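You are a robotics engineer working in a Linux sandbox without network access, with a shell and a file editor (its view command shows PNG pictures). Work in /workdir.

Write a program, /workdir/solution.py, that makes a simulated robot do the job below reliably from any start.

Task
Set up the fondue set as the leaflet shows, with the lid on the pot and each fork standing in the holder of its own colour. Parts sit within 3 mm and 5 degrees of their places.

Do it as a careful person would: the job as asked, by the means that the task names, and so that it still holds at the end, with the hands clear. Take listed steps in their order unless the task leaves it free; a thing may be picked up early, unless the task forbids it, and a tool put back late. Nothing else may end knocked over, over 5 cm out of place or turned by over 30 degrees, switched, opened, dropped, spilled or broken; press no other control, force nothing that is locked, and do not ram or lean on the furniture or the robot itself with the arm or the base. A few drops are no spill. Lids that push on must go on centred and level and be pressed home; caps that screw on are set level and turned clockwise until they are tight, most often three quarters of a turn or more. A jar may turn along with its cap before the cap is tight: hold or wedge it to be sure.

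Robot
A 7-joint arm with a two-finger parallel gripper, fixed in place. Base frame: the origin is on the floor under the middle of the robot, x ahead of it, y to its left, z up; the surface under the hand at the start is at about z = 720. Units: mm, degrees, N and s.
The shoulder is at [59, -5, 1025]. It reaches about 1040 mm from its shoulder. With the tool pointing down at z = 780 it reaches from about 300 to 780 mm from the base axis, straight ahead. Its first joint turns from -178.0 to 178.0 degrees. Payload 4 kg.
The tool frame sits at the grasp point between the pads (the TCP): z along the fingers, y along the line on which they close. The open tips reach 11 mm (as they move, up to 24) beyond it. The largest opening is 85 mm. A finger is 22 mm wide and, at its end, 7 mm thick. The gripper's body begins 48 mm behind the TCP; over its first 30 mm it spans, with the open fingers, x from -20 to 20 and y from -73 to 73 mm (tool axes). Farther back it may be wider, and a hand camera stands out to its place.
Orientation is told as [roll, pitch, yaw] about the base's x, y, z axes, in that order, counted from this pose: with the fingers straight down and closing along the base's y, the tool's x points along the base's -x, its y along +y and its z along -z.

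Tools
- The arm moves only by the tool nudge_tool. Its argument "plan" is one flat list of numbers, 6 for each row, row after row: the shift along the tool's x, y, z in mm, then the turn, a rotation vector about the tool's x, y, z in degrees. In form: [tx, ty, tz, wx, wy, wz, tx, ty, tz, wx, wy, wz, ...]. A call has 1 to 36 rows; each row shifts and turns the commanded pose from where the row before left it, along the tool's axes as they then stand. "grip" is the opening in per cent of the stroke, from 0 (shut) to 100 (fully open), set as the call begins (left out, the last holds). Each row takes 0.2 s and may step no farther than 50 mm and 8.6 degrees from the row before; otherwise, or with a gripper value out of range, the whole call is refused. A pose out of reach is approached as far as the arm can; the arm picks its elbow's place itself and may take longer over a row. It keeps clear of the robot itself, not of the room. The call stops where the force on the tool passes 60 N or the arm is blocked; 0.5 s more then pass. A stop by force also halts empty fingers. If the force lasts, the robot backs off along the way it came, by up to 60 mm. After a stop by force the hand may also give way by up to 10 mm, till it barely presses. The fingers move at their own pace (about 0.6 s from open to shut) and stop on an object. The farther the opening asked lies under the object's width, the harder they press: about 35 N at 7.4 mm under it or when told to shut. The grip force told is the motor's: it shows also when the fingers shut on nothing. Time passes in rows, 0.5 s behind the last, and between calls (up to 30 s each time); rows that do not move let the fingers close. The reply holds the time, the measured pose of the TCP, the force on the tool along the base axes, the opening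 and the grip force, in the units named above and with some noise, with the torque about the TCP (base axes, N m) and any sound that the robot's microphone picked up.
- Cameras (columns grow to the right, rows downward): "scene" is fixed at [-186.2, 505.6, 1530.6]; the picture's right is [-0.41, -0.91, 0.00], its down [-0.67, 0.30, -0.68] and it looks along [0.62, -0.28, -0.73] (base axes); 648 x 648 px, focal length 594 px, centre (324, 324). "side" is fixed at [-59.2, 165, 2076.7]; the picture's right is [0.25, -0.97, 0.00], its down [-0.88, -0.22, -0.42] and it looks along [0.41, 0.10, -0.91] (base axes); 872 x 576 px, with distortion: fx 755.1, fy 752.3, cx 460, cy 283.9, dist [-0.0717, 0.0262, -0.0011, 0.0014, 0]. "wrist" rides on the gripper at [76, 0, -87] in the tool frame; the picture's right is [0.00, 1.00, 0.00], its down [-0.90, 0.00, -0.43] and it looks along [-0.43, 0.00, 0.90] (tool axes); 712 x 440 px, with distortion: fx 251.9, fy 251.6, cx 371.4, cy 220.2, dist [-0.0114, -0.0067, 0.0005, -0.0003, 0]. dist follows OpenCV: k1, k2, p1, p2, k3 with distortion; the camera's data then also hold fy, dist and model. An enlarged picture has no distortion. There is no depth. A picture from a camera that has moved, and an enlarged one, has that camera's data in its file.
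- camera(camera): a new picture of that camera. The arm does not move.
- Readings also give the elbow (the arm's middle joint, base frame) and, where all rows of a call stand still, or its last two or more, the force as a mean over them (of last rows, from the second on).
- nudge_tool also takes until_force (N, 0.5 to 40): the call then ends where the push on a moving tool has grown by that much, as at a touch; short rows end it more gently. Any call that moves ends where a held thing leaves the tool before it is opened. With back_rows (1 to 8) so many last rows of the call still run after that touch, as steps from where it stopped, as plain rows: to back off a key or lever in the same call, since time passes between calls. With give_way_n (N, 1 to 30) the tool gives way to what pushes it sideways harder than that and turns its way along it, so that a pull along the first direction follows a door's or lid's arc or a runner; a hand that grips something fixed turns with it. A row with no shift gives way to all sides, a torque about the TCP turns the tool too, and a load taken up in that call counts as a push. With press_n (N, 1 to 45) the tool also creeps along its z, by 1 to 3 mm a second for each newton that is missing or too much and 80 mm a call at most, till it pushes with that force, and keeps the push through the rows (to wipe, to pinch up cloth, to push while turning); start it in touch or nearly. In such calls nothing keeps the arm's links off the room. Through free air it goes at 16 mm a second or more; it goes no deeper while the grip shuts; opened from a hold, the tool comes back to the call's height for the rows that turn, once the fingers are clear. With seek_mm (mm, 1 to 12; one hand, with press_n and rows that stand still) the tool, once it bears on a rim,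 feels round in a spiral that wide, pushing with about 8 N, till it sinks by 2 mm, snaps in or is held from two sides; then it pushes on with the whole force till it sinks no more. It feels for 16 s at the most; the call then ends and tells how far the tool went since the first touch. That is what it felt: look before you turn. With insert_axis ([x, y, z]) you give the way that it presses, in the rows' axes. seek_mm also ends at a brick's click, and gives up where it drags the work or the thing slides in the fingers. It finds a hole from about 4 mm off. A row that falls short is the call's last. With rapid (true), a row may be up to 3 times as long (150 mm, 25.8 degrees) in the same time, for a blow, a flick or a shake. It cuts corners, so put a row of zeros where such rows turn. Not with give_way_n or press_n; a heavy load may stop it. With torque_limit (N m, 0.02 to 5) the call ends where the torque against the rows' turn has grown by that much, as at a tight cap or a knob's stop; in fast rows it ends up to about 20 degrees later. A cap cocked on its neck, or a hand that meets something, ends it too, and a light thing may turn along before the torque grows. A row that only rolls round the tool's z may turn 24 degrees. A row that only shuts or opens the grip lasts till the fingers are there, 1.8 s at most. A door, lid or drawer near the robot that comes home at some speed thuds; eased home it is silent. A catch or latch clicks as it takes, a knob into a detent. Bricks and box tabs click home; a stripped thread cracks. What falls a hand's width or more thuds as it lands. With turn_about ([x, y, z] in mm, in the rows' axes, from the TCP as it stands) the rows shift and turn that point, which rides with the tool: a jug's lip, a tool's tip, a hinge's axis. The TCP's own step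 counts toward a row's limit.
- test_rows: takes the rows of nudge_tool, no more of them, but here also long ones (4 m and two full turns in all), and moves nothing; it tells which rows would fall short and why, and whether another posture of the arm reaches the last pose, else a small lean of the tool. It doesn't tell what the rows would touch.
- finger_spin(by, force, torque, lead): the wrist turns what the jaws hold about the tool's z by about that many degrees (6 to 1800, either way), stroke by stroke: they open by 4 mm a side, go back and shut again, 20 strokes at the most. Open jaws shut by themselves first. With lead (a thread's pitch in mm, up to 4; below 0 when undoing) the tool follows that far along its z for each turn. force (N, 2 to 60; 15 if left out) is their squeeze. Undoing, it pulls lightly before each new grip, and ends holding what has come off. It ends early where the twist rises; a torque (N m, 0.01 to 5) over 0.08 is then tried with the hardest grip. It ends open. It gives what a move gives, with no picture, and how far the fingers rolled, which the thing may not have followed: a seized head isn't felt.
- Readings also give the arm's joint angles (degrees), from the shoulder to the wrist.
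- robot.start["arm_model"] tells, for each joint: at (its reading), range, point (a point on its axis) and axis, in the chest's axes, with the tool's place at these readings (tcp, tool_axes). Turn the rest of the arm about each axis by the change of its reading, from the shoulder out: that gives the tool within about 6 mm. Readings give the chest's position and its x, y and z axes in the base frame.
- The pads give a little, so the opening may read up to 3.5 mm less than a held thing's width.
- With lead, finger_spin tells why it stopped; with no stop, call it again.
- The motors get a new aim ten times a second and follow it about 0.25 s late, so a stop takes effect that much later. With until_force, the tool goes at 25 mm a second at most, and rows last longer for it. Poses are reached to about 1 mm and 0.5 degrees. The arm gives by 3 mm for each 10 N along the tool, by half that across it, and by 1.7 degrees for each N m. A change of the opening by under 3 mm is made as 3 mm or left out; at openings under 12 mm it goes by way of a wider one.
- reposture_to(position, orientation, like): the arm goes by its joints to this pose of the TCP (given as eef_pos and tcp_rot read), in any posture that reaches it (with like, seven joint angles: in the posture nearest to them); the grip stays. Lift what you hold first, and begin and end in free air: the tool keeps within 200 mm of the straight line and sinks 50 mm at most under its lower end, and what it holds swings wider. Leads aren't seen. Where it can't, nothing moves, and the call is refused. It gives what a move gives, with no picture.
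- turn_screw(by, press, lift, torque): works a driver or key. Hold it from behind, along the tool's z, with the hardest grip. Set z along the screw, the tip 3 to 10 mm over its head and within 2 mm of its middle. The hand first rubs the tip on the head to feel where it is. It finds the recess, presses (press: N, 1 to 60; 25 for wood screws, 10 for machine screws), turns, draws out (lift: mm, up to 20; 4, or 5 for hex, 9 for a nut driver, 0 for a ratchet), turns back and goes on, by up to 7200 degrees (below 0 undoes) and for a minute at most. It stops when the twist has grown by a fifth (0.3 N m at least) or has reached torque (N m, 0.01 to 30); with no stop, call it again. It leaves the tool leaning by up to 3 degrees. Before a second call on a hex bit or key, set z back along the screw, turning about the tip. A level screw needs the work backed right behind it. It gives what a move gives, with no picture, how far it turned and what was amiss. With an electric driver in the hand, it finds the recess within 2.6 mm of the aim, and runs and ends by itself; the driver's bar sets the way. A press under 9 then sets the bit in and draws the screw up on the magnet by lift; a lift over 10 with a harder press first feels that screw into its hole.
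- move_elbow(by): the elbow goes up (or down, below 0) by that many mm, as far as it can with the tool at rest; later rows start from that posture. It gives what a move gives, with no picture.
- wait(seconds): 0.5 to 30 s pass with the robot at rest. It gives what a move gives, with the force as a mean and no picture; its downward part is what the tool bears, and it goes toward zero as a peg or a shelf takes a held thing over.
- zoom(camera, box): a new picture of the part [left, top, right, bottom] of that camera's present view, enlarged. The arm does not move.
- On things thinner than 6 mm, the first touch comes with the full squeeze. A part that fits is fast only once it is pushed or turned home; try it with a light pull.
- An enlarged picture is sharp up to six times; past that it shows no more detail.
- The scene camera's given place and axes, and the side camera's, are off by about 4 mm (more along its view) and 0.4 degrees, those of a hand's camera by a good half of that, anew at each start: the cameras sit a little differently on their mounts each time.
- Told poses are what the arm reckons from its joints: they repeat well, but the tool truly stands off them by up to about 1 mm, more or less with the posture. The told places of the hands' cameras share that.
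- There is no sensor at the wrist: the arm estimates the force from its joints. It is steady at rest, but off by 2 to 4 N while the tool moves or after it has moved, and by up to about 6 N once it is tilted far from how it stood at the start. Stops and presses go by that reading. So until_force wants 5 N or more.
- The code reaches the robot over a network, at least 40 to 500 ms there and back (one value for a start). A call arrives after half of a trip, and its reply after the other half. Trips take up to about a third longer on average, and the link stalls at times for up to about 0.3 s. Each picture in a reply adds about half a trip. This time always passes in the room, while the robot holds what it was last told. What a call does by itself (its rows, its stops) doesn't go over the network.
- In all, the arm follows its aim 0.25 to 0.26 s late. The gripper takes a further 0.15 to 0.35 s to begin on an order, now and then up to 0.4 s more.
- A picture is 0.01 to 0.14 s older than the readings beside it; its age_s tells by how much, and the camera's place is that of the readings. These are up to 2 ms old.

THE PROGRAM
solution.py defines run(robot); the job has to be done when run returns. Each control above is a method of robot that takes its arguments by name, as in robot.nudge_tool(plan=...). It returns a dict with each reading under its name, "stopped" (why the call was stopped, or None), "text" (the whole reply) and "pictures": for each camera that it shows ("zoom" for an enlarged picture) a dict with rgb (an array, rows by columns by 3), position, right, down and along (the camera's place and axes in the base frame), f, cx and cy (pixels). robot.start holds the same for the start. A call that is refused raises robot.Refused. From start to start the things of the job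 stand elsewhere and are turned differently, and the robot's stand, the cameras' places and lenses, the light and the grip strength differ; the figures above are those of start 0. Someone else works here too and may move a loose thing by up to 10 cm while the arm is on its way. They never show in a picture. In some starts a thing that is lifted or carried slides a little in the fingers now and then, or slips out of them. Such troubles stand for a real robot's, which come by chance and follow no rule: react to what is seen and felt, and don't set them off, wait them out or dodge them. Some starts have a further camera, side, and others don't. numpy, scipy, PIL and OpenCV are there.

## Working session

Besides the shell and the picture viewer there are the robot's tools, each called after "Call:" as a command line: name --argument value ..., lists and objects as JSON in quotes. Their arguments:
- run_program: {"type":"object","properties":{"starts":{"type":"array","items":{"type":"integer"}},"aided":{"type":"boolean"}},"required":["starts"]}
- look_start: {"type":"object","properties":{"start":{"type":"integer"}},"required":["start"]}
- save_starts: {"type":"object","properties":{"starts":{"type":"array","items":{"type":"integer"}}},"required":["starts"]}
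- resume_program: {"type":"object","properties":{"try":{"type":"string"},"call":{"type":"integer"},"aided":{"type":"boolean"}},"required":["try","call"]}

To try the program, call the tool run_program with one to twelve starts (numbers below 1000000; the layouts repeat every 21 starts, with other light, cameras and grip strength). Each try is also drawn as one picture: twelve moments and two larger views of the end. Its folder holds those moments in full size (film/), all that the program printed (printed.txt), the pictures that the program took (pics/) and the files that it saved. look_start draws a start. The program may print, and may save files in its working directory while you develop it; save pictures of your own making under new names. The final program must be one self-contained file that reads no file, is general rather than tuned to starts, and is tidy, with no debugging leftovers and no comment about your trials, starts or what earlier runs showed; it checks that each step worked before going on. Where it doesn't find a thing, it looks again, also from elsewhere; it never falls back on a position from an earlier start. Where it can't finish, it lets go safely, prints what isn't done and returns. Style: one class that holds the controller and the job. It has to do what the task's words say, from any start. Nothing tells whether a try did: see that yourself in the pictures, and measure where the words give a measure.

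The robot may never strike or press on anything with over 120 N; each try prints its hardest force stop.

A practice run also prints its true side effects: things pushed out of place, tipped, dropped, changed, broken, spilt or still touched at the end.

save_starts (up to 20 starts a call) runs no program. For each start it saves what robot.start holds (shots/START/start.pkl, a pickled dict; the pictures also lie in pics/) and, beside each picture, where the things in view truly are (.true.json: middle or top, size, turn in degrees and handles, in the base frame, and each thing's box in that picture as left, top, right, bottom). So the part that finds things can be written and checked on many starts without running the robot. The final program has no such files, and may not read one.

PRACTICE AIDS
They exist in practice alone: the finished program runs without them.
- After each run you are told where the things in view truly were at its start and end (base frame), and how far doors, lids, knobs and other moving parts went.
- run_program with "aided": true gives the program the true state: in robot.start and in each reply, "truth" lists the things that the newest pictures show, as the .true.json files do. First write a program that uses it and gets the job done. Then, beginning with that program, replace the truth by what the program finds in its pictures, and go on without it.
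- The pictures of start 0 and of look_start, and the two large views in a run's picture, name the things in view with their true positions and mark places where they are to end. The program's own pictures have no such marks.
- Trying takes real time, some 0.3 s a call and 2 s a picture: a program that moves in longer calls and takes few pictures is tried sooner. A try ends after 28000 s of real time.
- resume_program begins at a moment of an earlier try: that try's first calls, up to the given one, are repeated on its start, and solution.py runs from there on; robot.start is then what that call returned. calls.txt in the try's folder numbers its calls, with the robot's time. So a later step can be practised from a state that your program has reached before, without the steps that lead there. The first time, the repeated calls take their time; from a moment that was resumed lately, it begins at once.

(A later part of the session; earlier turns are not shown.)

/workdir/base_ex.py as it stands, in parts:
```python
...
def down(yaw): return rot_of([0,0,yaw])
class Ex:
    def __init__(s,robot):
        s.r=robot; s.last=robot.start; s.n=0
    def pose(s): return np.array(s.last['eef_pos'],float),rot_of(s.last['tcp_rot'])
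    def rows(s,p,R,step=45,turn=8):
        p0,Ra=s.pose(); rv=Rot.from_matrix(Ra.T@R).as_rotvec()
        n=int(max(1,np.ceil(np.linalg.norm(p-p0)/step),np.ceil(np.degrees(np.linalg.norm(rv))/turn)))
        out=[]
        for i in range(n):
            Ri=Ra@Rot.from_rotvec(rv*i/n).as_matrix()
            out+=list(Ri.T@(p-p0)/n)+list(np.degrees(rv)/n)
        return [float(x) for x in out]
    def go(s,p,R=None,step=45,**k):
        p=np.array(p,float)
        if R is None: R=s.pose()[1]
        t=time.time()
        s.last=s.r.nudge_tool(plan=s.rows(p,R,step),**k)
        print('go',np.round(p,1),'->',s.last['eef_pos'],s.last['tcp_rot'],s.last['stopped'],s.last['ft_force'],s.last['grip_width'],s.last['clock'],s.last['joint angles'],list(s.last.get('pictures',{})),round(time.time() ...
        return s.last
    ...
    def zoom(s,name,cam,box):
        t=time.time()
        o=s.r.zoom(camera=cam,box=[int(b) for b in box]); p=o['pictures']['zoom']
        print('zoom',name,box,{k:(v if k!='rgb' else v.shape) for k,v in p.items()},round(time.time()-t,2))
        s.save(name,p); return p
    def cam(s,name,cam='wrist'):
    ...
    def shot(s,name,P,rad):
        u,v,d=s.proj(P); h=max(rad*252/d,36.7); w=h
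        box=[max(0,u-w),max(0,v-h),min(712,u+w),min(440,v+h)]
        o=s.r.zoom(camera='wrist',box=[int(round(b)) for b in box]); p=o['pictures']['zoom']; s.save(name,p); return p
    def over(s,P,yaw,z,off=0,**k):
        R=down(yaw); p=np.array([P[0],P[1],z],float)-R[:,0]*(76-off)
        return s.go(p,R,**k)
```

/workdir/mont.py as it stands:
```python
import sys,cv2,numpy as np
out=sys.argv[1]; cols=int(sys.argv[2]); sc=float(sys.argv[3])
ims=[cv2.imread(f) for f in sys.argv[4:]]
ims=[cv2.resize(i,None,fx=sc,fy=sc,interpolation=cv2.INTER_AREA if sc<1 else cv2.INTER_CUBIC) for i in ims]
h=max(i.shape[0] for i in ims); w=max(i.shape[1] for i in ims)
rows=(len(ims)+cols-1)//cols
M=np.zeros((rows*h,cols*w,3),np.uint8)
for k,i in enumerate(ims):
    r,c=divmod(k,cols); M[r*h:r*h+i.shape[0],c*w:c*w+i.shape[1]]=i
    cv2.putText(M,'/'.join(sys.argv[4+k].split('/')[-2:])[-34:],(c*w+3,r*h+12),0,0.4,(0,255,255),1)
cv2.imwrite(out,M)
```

Call:
run_program --starts '[0]' --aided true

```text
start 0: the program ran to its end; ended at 87 s after 62 calls; force stops 0; side effects: none; picture: runs/004_start0/film.png
truly, at the start (base frame, mm): fondue stand base middle [479.0, 316.0, 749.0], turned -45.0 degrees; burner cup middle [179.0, 298.0, 734.0], turned -131.0 degrees; fuel tin middle [272.0, 278.0, 738.0], turned -45.0 degrees; flame collar middle [386.0, 113.0, 728.0], turned 76.0 degrees; bowed leg middle [443.0, 624.0, 781.0], turned 40.0 degrees; bowed leg middle [476.0, 584.0, 781.0], turned 40.0 degrees; bowed leg middle [510.0, 545.0, 781.0], turned 40.0 degrees; pot ring middle [342.0, 484.0, 725.0], turned -23.0 degrees; fondue pot middle [706.0, 185.0, 751.0], turned 53.0 degrees; pot lid middle [563.0, 28.0, 740.0], turned -28.0 degrees;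 red fondue fork middle [242.0, 407.0, 808.0], turned -45.0 degrees; yellow fondue fork middle [181.0, 407.0, 808.0], turned -45.0 degrees; green fondue fork middle [272.0, 377.0, 808.0], turned -45.0 degrees; blue fondue fork middle [211.0, 376.0, 808.0], turned -45.0 degrees; white fondue fork middle [241.0, 346.0, 808.0], turned -45.0 degrees; orange fondue fork middle [212.0, 438.0, 808.0], turned -45.0 degrees
truly, at the end (base frame, mm): fondue stand base middle [479.0, 316.0, 749.0], turned -45.0 degrees; burner cup middle [179.0, 298.0, 734.0], turned -131.0 degrees; fuel tin middle [272.0, 278.0, 738.0], turned -45.0 degrees; flame collar middle [386.0, 113.0, 728.0], turned 76.0 degrees; bowed leg middle [443.0, 624.0, 781.0], turned 40.0 degrees; bowed leg middle [476.0, 584.0, 781.0], turned 40.0 degrees; bowed leg middle [510.0, 545.0, 781.0], turned 40.0 degrees; pot ring middle [342.0, 484.0, 725.0], turned -23.0 degrees; fondue pot middle [706.0, 185.0, 751.0], turned 53.0 degrees; pot lid middle [563.0, 28.0, 740.0], turned -28.0 degrees; red fondue fork middle [217.0, 433.0, 808.0], turned -61.0 degrees; yellow fondue fork middle [152.0, 459.0, 808.0], turned -62.0 degrees; green fondue fork middle [237.0, 396.0, 808.0], turned -61.0 degrees; blue fondue fork middle [174.0, 420.0, 808.0], turned -61.0 degrees; white fondue fork middle [200.0, 387.0, 808.0], turned -47.0 degrees; orange fondue fork middle [196.0, 471.0, 808.0], turned -61.0 degrees
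, 0.1] 85.0 53.2 [24.4, 28.8, -20.5, 122.3, 18.4, 32.0, 76.6] [] 0.59
go [248. 302. 820.] -> [247.9, 302.3, 820.4] [0.0, -0.1, -45.5] None [1.2, -1.4, -0.2] 85.0 54.8 [43.3, 29.1, -19.7, 120.9, 17.8, 32.7, 58.7] [] 0.62
go [ 248.  302. 1000.] -> [247.6, 301.7, 1000.3] [0.1, 0.0, -44.8] None [1.0, -0.7, 0.4] 85.0 56.5 [34.1, 11.3, -28.3, 104.3, 5.9, 65.8, 70.7] [] 0.68
go [ 232.7  244.3 1000. ] -> [233.4, 244.6, 999.6] [0.0, 0.1, -45.0] None [0.2, -0.1, 0.2] 85.0 57.6 [28.5, 3.3, -27.1, 112.7, 1.6, 64.3, 78.8] [] 0.45
go [232.7 244.3 820. ] -> [232.1, 243.6, 820.8] [-0.3, 0.0, -44.9] None [1.0, -1.6, -0.3] 85.0 59.1 [39.6, 24.3, -19.0, 130.9, 16.9, 27.4, 62.9] [] 0.62
go [155. 322. 820.] -> [155.3, 323.4, 819.5] [0.0, -0.3, -45.3] None [-0.5, -2.6, -1.1] 85.0 60.7 [60.1, 27.4, -17.8, 124.2, 16.5, 30.7, 44.3] [] 0.97
go [ 155.  322. 1000.] -> [155.5, 320.2, 1000.2] [0.1, 0.4, -44.6] None [0.8, -1.1, -0.2] 85.0 62.6 [49.9, 8.0, -26.1, 107.8, 3.6, 64.8, 58.1] [] 0.8
go [ 288.3  430.3 1000. ] -> [288.7, 429.9, 1000.5] [0.0, 0.2, -135.3] None [-0.7, -0.3, -1.0] 85.0 65.7 [59.2, 26.4, -4.2, 80.8, 2.0, 72.8, -18.9] [] 1.2
go [288.3 430.3 920. ] -> [288.0, 430.9, 921.0] [0.1, 0.1, -135.2] None [-0.5, -0.7, -0.5] 85.0 67.5 [59.3, 30.8, -4.3, 89.0, 2.7, 60.2, -19.5] [] 0.92
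go [366. 508. 920.] -> [366.9, 507.6, 918.5] [0.3, -0.6, -134.7] None [-1.3, -1.2, 0.5] 85.0 69.1 [57.1, 45.0, -3.7, 62.6, 2.9, 73.1, -15.2] [] 0.58
go [ 366.  508. 1000.] -> [365.4, 507.8, 999.9] [0.0, 0.4, -135.2] None [1.8, -1.9, -0.3] 85.0 71.3 [57.2, 41.4, -3.9, 54.4, 2.6, 83.9, -15.5] [] 0.81
go [ 440.  540. 1000.] -> [439.3, 539.9, 1000.7] [0.0, 0.4, -49.7] None [1.1, -1.4, -1.2] 85.0 74.9 [51.2, 57.0, -18.2, 24.3, 15.0, 99.5, 71.6] [] 1.48
go [524.9 525.8 900. ] -> [524.4, 525.2, 899.4] [-0.1, -0.2, -49.9] None [-1.5, -0.5, -0.8] 85.0 76.3 [46.2, 68.2, -16.9, 18.0, 15.9, 94.7, 78.7] [] 0.57
go [428.4 640.7 900. ] -> [482.3, 574.9, 900.0] [0.4, 0.0, -50.0] None [0.2, -1.1, -0.8] 85.0 78.4 [53.4, 74.8, -15.1, 2.2, 15.0, 102.7, 76.0] [] 0.9
go [ 428.4  640.7 1000. ] -> [476.9, 578.9, 907.4] [0.7, 0.2, -50.1] None [0.0, -1.3, -1.2] 85.0 80.2 [54.0, 74.6, -15.1, 1.3, 15.0, 103.5, 75.6] [] 0.72
go [ 279.7  338.3 1000. ] -> [278.7, 338.3, 1000.7] [0.1, -0.1, -45.2] None [-0.3, -1.1, -0.3] 85.0 83.4 [38.8, 17.2, -23.8, 96.4, 7.5, 67.8, 70.2] [] 1.22
go [152.5 465.5 950. ] -> [152.6, 464.5, 950.0] [0.0, 0.0, -44.9] None [1.2, -0.6, 0.0] 85.0 86.2 [62.1, 29.7, -25.5, 88.6, 13.6, 64.8, 44.6] [] 0.93
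```

```bash
cd /workdir; R=runs/004_start0; python3 mont.py v/a.png 2 1 $R/base_lo[012].png $R/base_hi0.png $R/leg[01].png; python3 mont.py v/b.png 3 0.9 $R/{pot,lid,collar,tin,cup,ring}[01].png;  python3 mont.py v/c.png 4 0.6 $R/film/*.png
```

```text
(no output)
```

View /workdir/v/a.png

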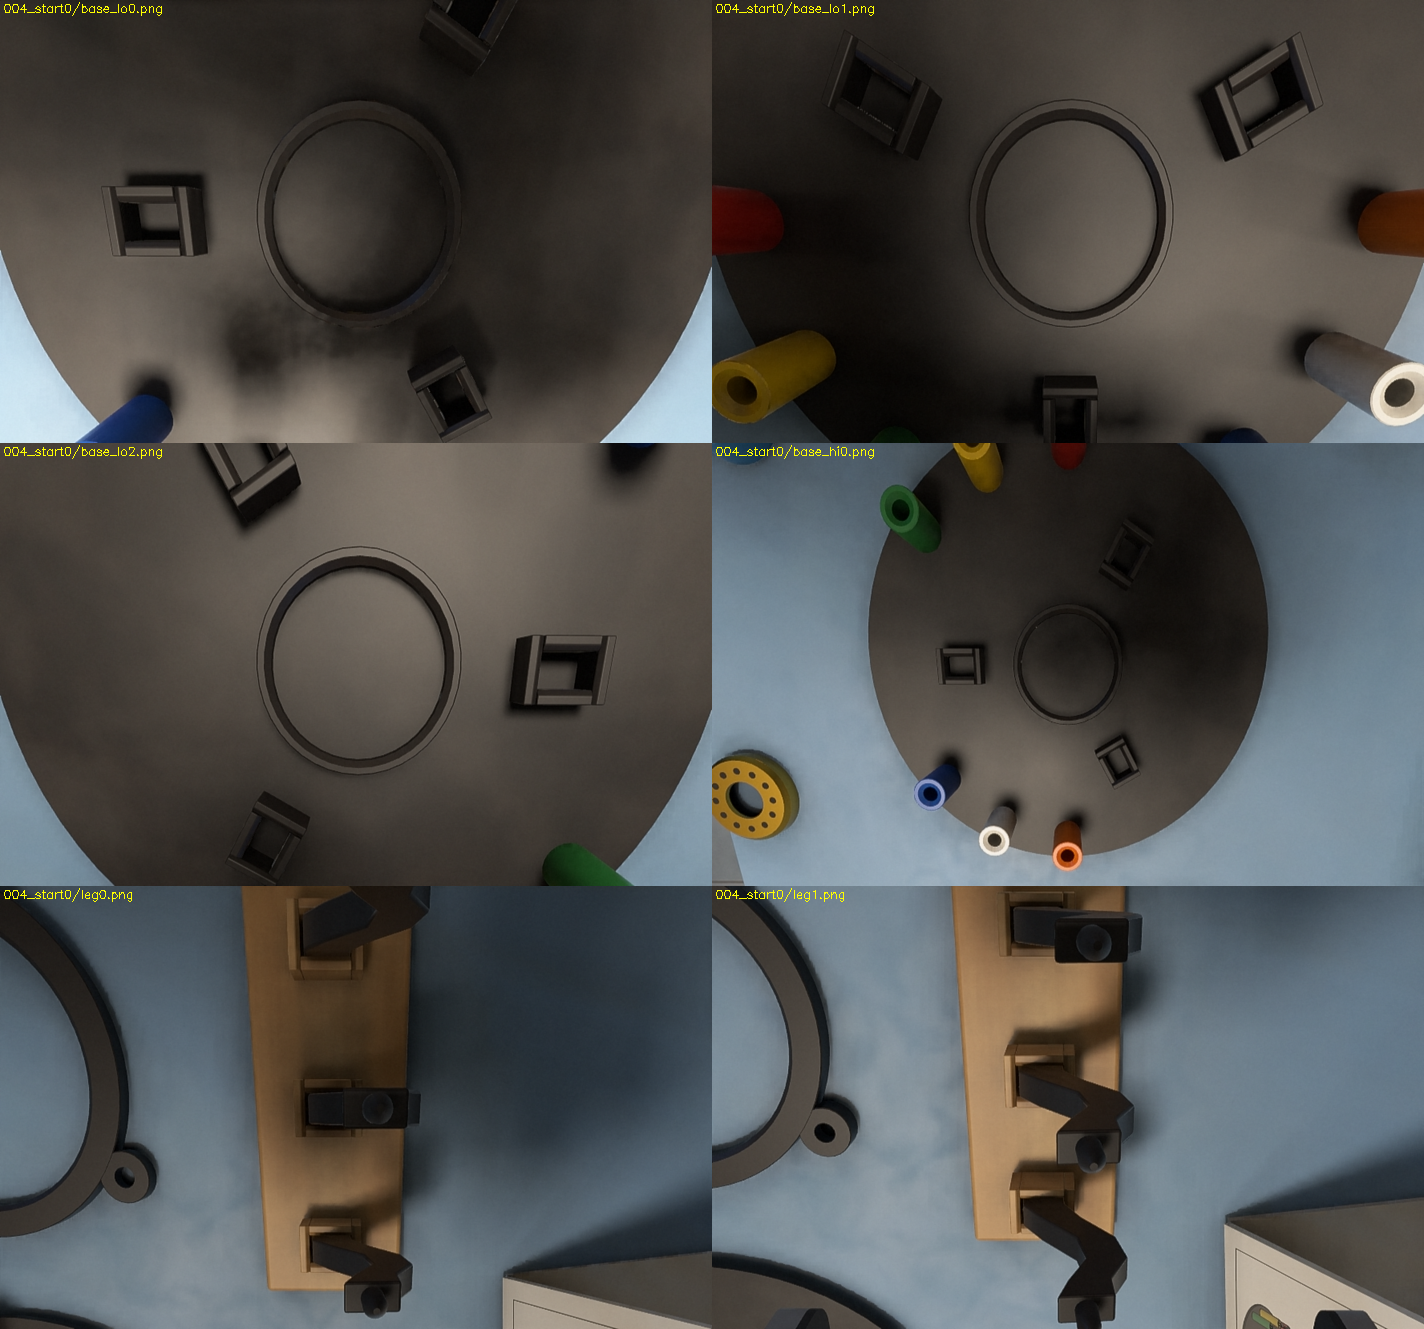

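View /workdir/v/b.png

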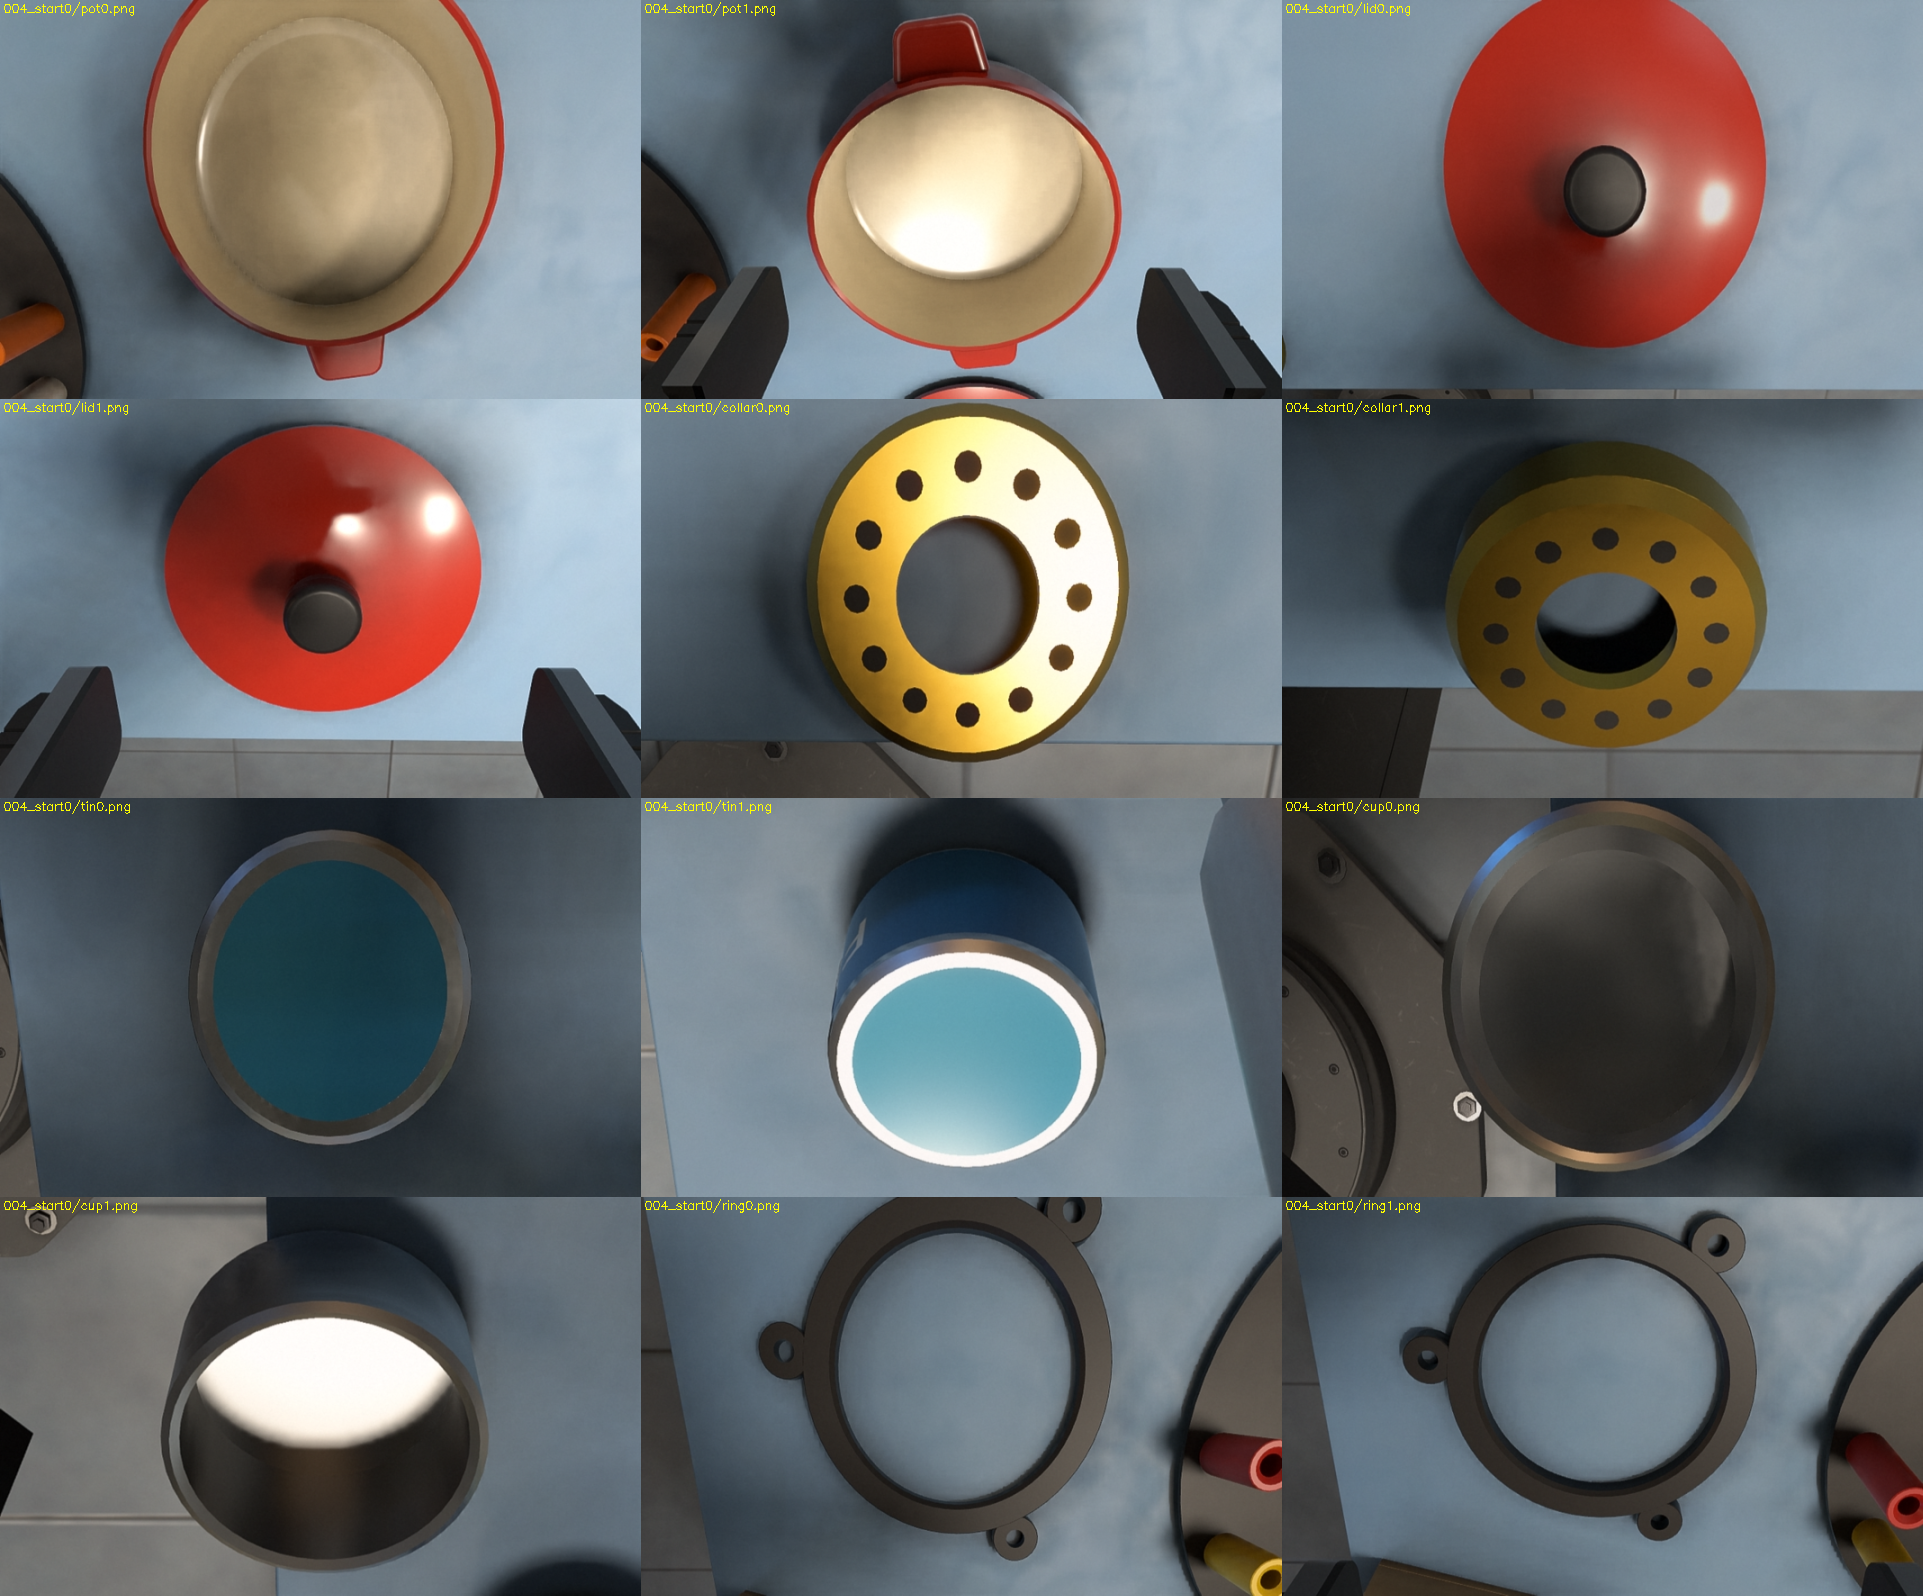

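View /workdir/v/c.png

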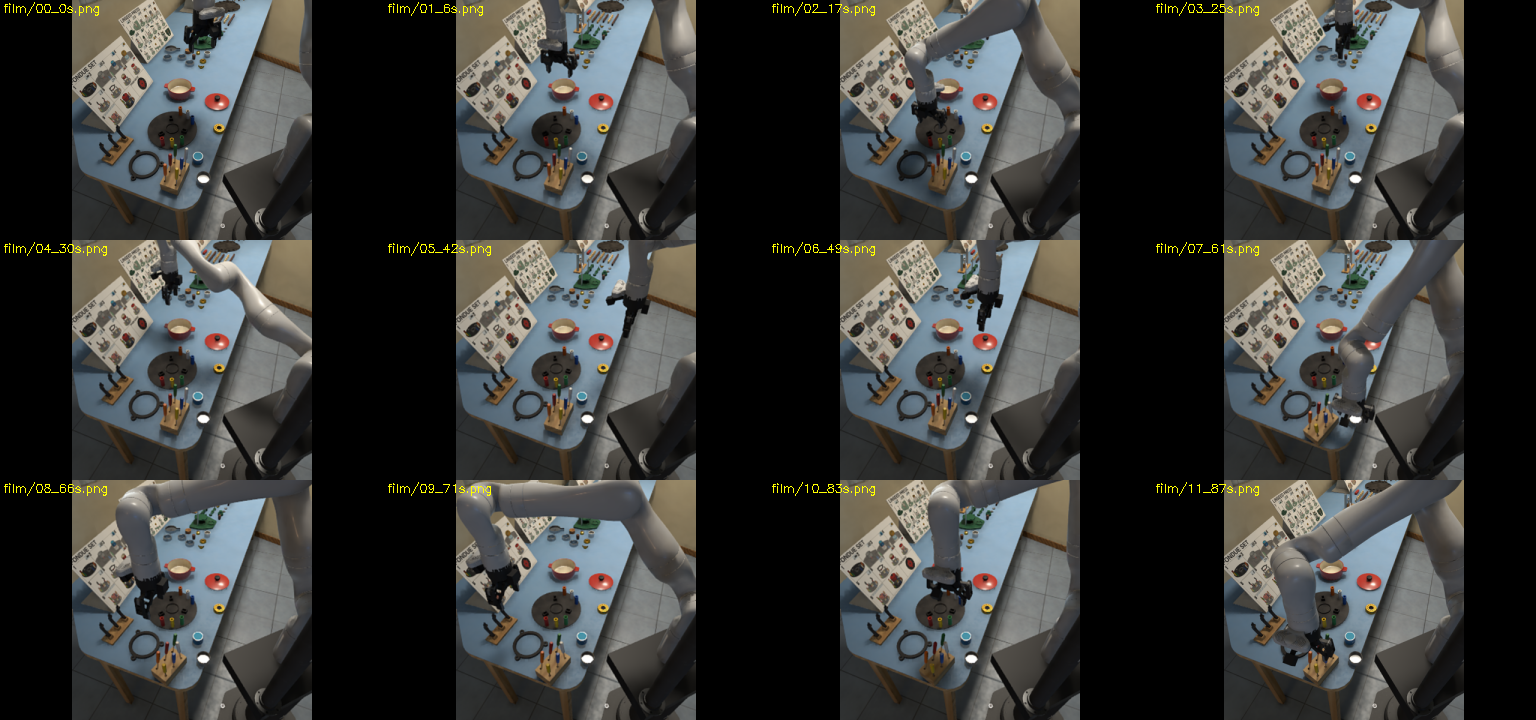

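```bash
cd /workdir; python3 - <<'E'
s=open('base_ex.py').read()
s=s.replace("s.r=robot; s.last=robot.start; s.n=0","s.r=robot; s.last=robot.start; s.n=0; s.cmd=s.pose(); s.verbose=True")
s=s.replace("p0,Ra=s.pose(); rv=","p0,Ra=s.cmd; rv=")
s=s.replace("if R is None: R=s.pose()[1]","if R is None: R=s.cmd[1]")
s=s.replace("def go(s,p,R=None,step=45,**k):","def go(s,p,R=None,step=45,rest=0,**k):")
s=s.replace("plan=s.rows(p,R,step),**k)","plan=s.rows(p,R,step)+[0.]*6*rest,**k); s.cmd=(p,R)\n        if s.last['stopped']: s.cmd=s.pose()\n        q,Q=s.pose(); ang=np.degrees(Rot.from_matrix(Q@R.T).as_rotvec())")
s=s.replace("print('go',np.round(p,1),'->',s.last['eef_pos'],s.last['tcp_rot'],s.last['stopped'],s.last['ft_force'],s.last['grip_width'],s.last['clock'],s.last['joint angles'],list(s.last.get('pictures',{})),round(time.time()-t,2))",
"if s.verbose: print('go',np.round(p,1),'err',np.round(q-p,1),np.round(ang,1),s.last['stopped'],s.last['ft_force'],s.last['grip_width'],s.last['clock'],np.round(s.last['joint angles']).astype(int))")
s=s.replace("        print('zoom',name,box,{k:(v if k!='rgb' else v.shape) for k,v in p.items()},round(time.time()-t,2))\n","")
s+='''    def aim(s,P,yaw,tilt,d,**k):
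        R=down(yaw)@Rot.from_euler('y',-tilt,degrees=True).as_matrix()
        c=np.array(P,float)-d*R@np.array([-0.3,0,0.954])
        return s.go(c-R@np.array([76,0,-87.]),R,rest=3,**k)
'''
open('base_ex.py','w').write(s)
E
cat base_ex.py > solution.py; cat >> solution.py <<'E'
def run(robot):
    e=Ex(robot)
    B=[479,316,730]
    e.go([480,300,1000],down(-90))
    for i in range(3): e.go([480,300,1000])
    for d in [0.3,0.6,1,1.5,2,1.5,1,0.5,0,-0.5]: e.go([480+d,300,1000])
    e.go([480,300,900],rest=3); e.go([480,300,900]);
    e.go([480,300,880],step=5); e.go([480,300,880]);
    e.go([480,300,1000])
    e.verbose=False
    for k,yaw in enumerate([0,-90,-180,-270]):
        e.over(B,yaw,1050,rest=3); e.shot(f'cal_hi{k}',B,140)
        e.over(B,yaw,900,off=76,rest=3); e.shot(f'cal_lo{k}',B,140)
        e.over(B,yaw,1050)
    e.verbose=True
    e.go([480,300,1050],down(-150))
    e.go([480,300,1050],down(-45))
    P=[476,584,781]
    e.aim(P,-50,35,300); e.shot('legs0',P,80)
    e.go([480,300,1050],down(-45))
    e.aim(P,-90,20,330); e.shot('legs1',P,80)
    e.go([480,300,1050],down(-45))
    P=[226,392,830]
    e.aim(P,-45,0,300); e.shot('forks0',P,110)
    e.aim(P,-135,0,300); e.shot('forks1',P,110)
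    e.aim(P,-180,25,300); e.shot('forks2',P,110)
    e.go([480,300,1100],down(-90))
    e.zoom('s_legs','scene',[60,320,170,430])
    e.zoom('s_forks','scene',[220,380,330,520])
    e.zoom('s_pot','scene',[235,190,345,300])
    e.zoom('s_lid','scene',[335,220,445,330])
E
```

```text
(no output)
```

Call:
run_program --starts '[0]'

```text
start 0: the program ran to its end; ended at 88 s after 58 calls; force stops 0; side effects: none; picture: runs/005_start0/film.png
truly, at the start (base frame, mm): fondue stand base middle [479.0, 316.0, 749.0], turned -45.0 degrees; burner cup middle [179.0, 298.0, 734.0], turned -131.0 degrees; fuel tin middle [272.0, 278.0, 738.0], turned -45.0 degrees; flame collar middle [386.0, 113.0, 728.0], turned 76.0 degrees; bowed leg middle [443.0, 624.0, 781.0], turned 40.0 degrees; bowed leg middle [476.0, 584.0, 781.0], turned 40.0 degrees; bowed leg middle [510.0, 545.0, 781.0], turned 40.0 degrees; pot ring middle [342.0, 484.0, 725.0], turned -23.0 degrees; fondue pot middle [706.0, 185.0, 751.0], turned 53.0 degrees; pot lid middle [563.0, 28.0, 740.0], turned -28.0 degrees; red fondue fork middle [242.0, 407.0, 808.0], turned -45.0 degrees; yellow fondue fork middle [181.0, 407.0, 808.0], turned -45.0 degrees; green fondue fork middle [272.0, 377.0, 808.0], turned -45.0 degrees; blue fondue fork middle [211.0, 376.0, 808.0], turned -45.0 degrees; white fondue fork middle [241.0, 346.0, 808.0], turned -45.0 degrees; orange fondue fork middle [212.0, 438.0, 808.0], turned -45.0 degrees
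truly, at the end (base frame, mm): fondue stand base middle [479.0, 316.0, 749.0], turned -45.0 degrees; burner cup middle [179.0, 298.0, 734.0], turned -131.0 degrees; fuel tin middle [272.0, 278.0, 738.0], turned -45.0 degrees; flame collar middle [386.0, 113.0, 728.0], turned 76.0 degrees; bowed leg middle [443.0, 624.0, 781.0], turned 40.0 degrees; bowed leg middle [476.0, 584.0, 781.0], turned 40.0 degrees; bowed leg middle [510.0, 545.0, 781.0], turned 40.0 degrees; pot ring middle [342.0, 484.0, 725.0], turned -23.0 degrees; fondue pot middle [706.0, 185.0, 751.0], turned 53.0 degrees; pot lid middle [563.0, 28.0, 740.0], turned -28.0 degrees; red fondue fork middle [242.0, 407.0, 808.0], turned -45.0 degrees; yellow fondue fork middle [181.0, 407.0, 808.0], turned -45.0 degrees; green fondue fork middle [272.0, 377.0, 808.0], turned -45.0 degrees; blue fondue fork middle [211.0, 376.0, 808.0], turned -45.0 degrees; white fondue fork middle [241.0, 346.0, 808.0], turned -45.0 degrees; orange fondue fork middle [212.0, 438.0, 808.0], turned -45.0 degrees
1  73  11  76  46]
go [ 481.5  300.  1000. ] err [1.  0.1 0.4] [0.2 0.  0.1] None [0.3, -0.3, 0.3] 85.0 11.1 [ 23  32 -21  73  11  76  46]
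go [ 481.  300. 1000.] err [ 0.  -0.2  0.5] [ 0.3 -0.1  0.1] None [0.8, -0.5, 0.0] 85.0 11.9 [ 23  32 -21  74  11  76  46]
go [ 480.5  300.  1000. ] err [ 0.5 -0.3  0.3] [0.2 0.  0.1] None [0.9, -0.5, 0.0] 85.0 12.8 [ 23  32 -21  74  11  76  46]
go [ 480.  300. 1000.] err [0.1 0.2 0.1] [0.2 0.  0.1] None [0.7, -0.8, 0.1] 85.0 13.7 [ 23  32 -21  74  11  76  46]
go [ 479.5  300.  1000. ] err [0.7 0.  0.1] [0.2 0.  0.1] None [0.7, -0.8, 0.0] 85.0 14.6 [ 23  32 -21  74  11  76  46]
go [480. 300. 900.] err [ 0.8 -0.2  0.7] [0.2 0.  0.1] None [0.2, -0.3, -0.9] 85.0 16.5 [ 23  37 -20  84  14  61  44]
go [480. 300. 900.] err [ 0.8 -0.2  0.8] [0.2 0.  0.1] None [0.2, -0.2, -1.0] 85.0 17.4 [ 23  37 -20  84  14  61  44]
go [480. 300. 880.] err [0.5 0.1 0.5] [0.2 0.  0.1] None [0.2, -1.2, -1.5] 85.0 18.8 [ 24  39 -20  86  14  58  43]
go [480. 300. 880.] err [0.7 0.  0.8] [0.2 0.  0.1] None [0.2, -1.1, -1.3] 85.0 19.7 [ 24  39 -20  86  14  58  43]
go [ 480.  300. 1000.] err [ 0.2 -0.8  1. ] [ 0.  -0.1 -0. ] None [0.2, -0.1, -0.7] 85.0 21.1 [ 23  32 -21  74  12  76  46]
go [ 480.  300. 1050.] err [0.2 0.2 1.2] [ 0.1 -0.   0.1] None [0.6, -0.3, 0.3] 85.0 57.7 [ 29  30 -11  67   6  84  -9]
go [ 480.  300. 1050.] err [0.3 0.5 1.1] [-0.2 -0.1 -0. ] None [0.5, -1.4, -1.1] 85.0 61.2 [ 18  33 -34  66  18  86  86]
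go [395.2 680.3 936.1] err [  30.3 -136.5   41.6] [9.3 8.5 1.8] None [-1.0, -1.4, -0.7] 85.0 63.8 [ 65  70 -17   2  40 115  74]
go [ 480.  300. 1050.] err [  53.6 -145.8  -35. ] [9.9 8.5 2.1] None [-0.3, -1.4, -0.2] 85.0 67.6 [ -8  37 -37  69   9  84 112]
go [476.  683.5 987.2] err [  43.2 -255.    28.7] [16.1  9.7 14.6] None [0.4, -1.9, -0.9] 85.0 70.7 [ 42  63  -4   8   3 117  63]
go [ 480.  300. 1050.] err [ 140.3 -243.3  -86.3] [16.1  9.6 14.6] None [0.5, -1.9, -1.6] 85.0 73.9 [-10  50 -21  51   0  92 144]
go [ 216.1  401.9 1029.2] err [ 125.2 -316.2  -22.4] [15.8  9.6 14.4] None [-0.3, -1.8, -0.9] 85.0 76.6 [-24  10 -29 107 -11  74 148]
go [ 235.9  401.9 1029.2] err [ 124.2 -310.2  -24.3] [15.7  9.6 14.4] None [1.8, -1.0, -0.6] 85.0 80.5 [-12  12 -17 105 -12  74  59]
go [ 322.9  392.  1004.6] err [ 117.3 -279.9  -37.7] [15.6  9.7 14.6] None [-0.6, -2.0, -0.7] 85.0 83.5 [  4  42  -7  72  -8 101   9]
go [ 480.  300. 1100.] err [ 150.4 -255.4  -89.6] [16.   9.6 14.7] None [-0.7, -1.5, 0.1] 85.0 86.9 [-12  52 -28  39   6 102  97]
```

```bash
cd /workdir; R=runs/005_start0; head -12 $R/printed.txt; python3 mont.py v/a.png 2 0.8 $R/s_{legs,forks,pot,lid}.png; python3 mont.py v/b.png 2 0.8 runs/004_start0/fork[01].png $R/legs0.png $R/cal_lo1.png
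```

```text
go [ 480.  300. 1000.] err [-0.3  0.6  0. ] [ 0.1  0.  -0. ] None [-0.1, -1.0, 0.1] 85.0 3.1 [ 23  32 -21  74  11  76  46]
go [ 480.  300. 1000.] err [0.1 0.1 0.3] [0.2 0.  0.1] None [0.4, -0.7, 0.6] 85.0 4.0 [ 23  32 -21  74  11  76  46]
go [ 480.  300. 1000.] err [0.1 0.1 0.3] [0.2 0.  0.1] None [0.3, -0.8, 0.6] 85.0 4.9 [ 23  32 -21  74  11  76  46]
go [ 480.  300. 1000.] err [0.1 0.1 0.3] [0.2 0.  0.1] None [0.3, -0.7, 0.6] 85.0 5.8 [ 23  32 -21  74  11  76  46]
go [ 480.3  300.  1000. ] err [-0.2  0.1  0.3] [0.2 0.  0.1] None [0.4, -0.8, 0.6] 85.0 6.7 [ 23  32 -21  74  11  76  46]
go [ 480.6  300.  1000. ] err [-0.5  0.1  0.3] [0.2 0.  0.1] None [0.3, -0.7, 0.7] 85.0 7.5 [ 23  32 -21  74  11  76  46]
go [ 481.  300. 1000.] err [ 0.1 -0.3  0.3] [0.2 0.  0.1] None [0.0, -0.4, 0.2] 85.0 8.4 [ 23  32 -21  74  11  76  46]
go [ 481.5  300.  1000. ] err [-0.5 -0.2  0.4] [0.2 0.  0.1] None [0.0, -0.3, 0.1] 85.0 9.3 [ 23  32 -21  74  11  76  46]
go [ 482.  300. 1000.] err [0.5 0.2 0.2] [0.2 0.  0.1] None [0.3, -0.3, 0.3] 85.0 10.2 [ 23  32 -21  73  11  76  46]
go [ 481.5  300.  1000. ] err [1.  0.1 0.4] [0.2 0.  0.1] None [0.3, -0.3, 0.3] 85.0 11.1 [ 23  32 -21  73  11  76  46]
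go [ 481.  300. 1000.] err [ 0.  -0.2  0.5] [ 0.3 -0.1  0.1] None [0.8, -0.5, 0.0] 85.0 11.9 [ 23  32 -21  74  11  76  46]
go [ 480.5  300.  1000. ] err [ 0.5 -0.3  0.3] [0.2 0.  0.1] None [0.9, -0.5, 0.0] 85.0 12.8 [ 23  32 -21  74  11  76  46]
```

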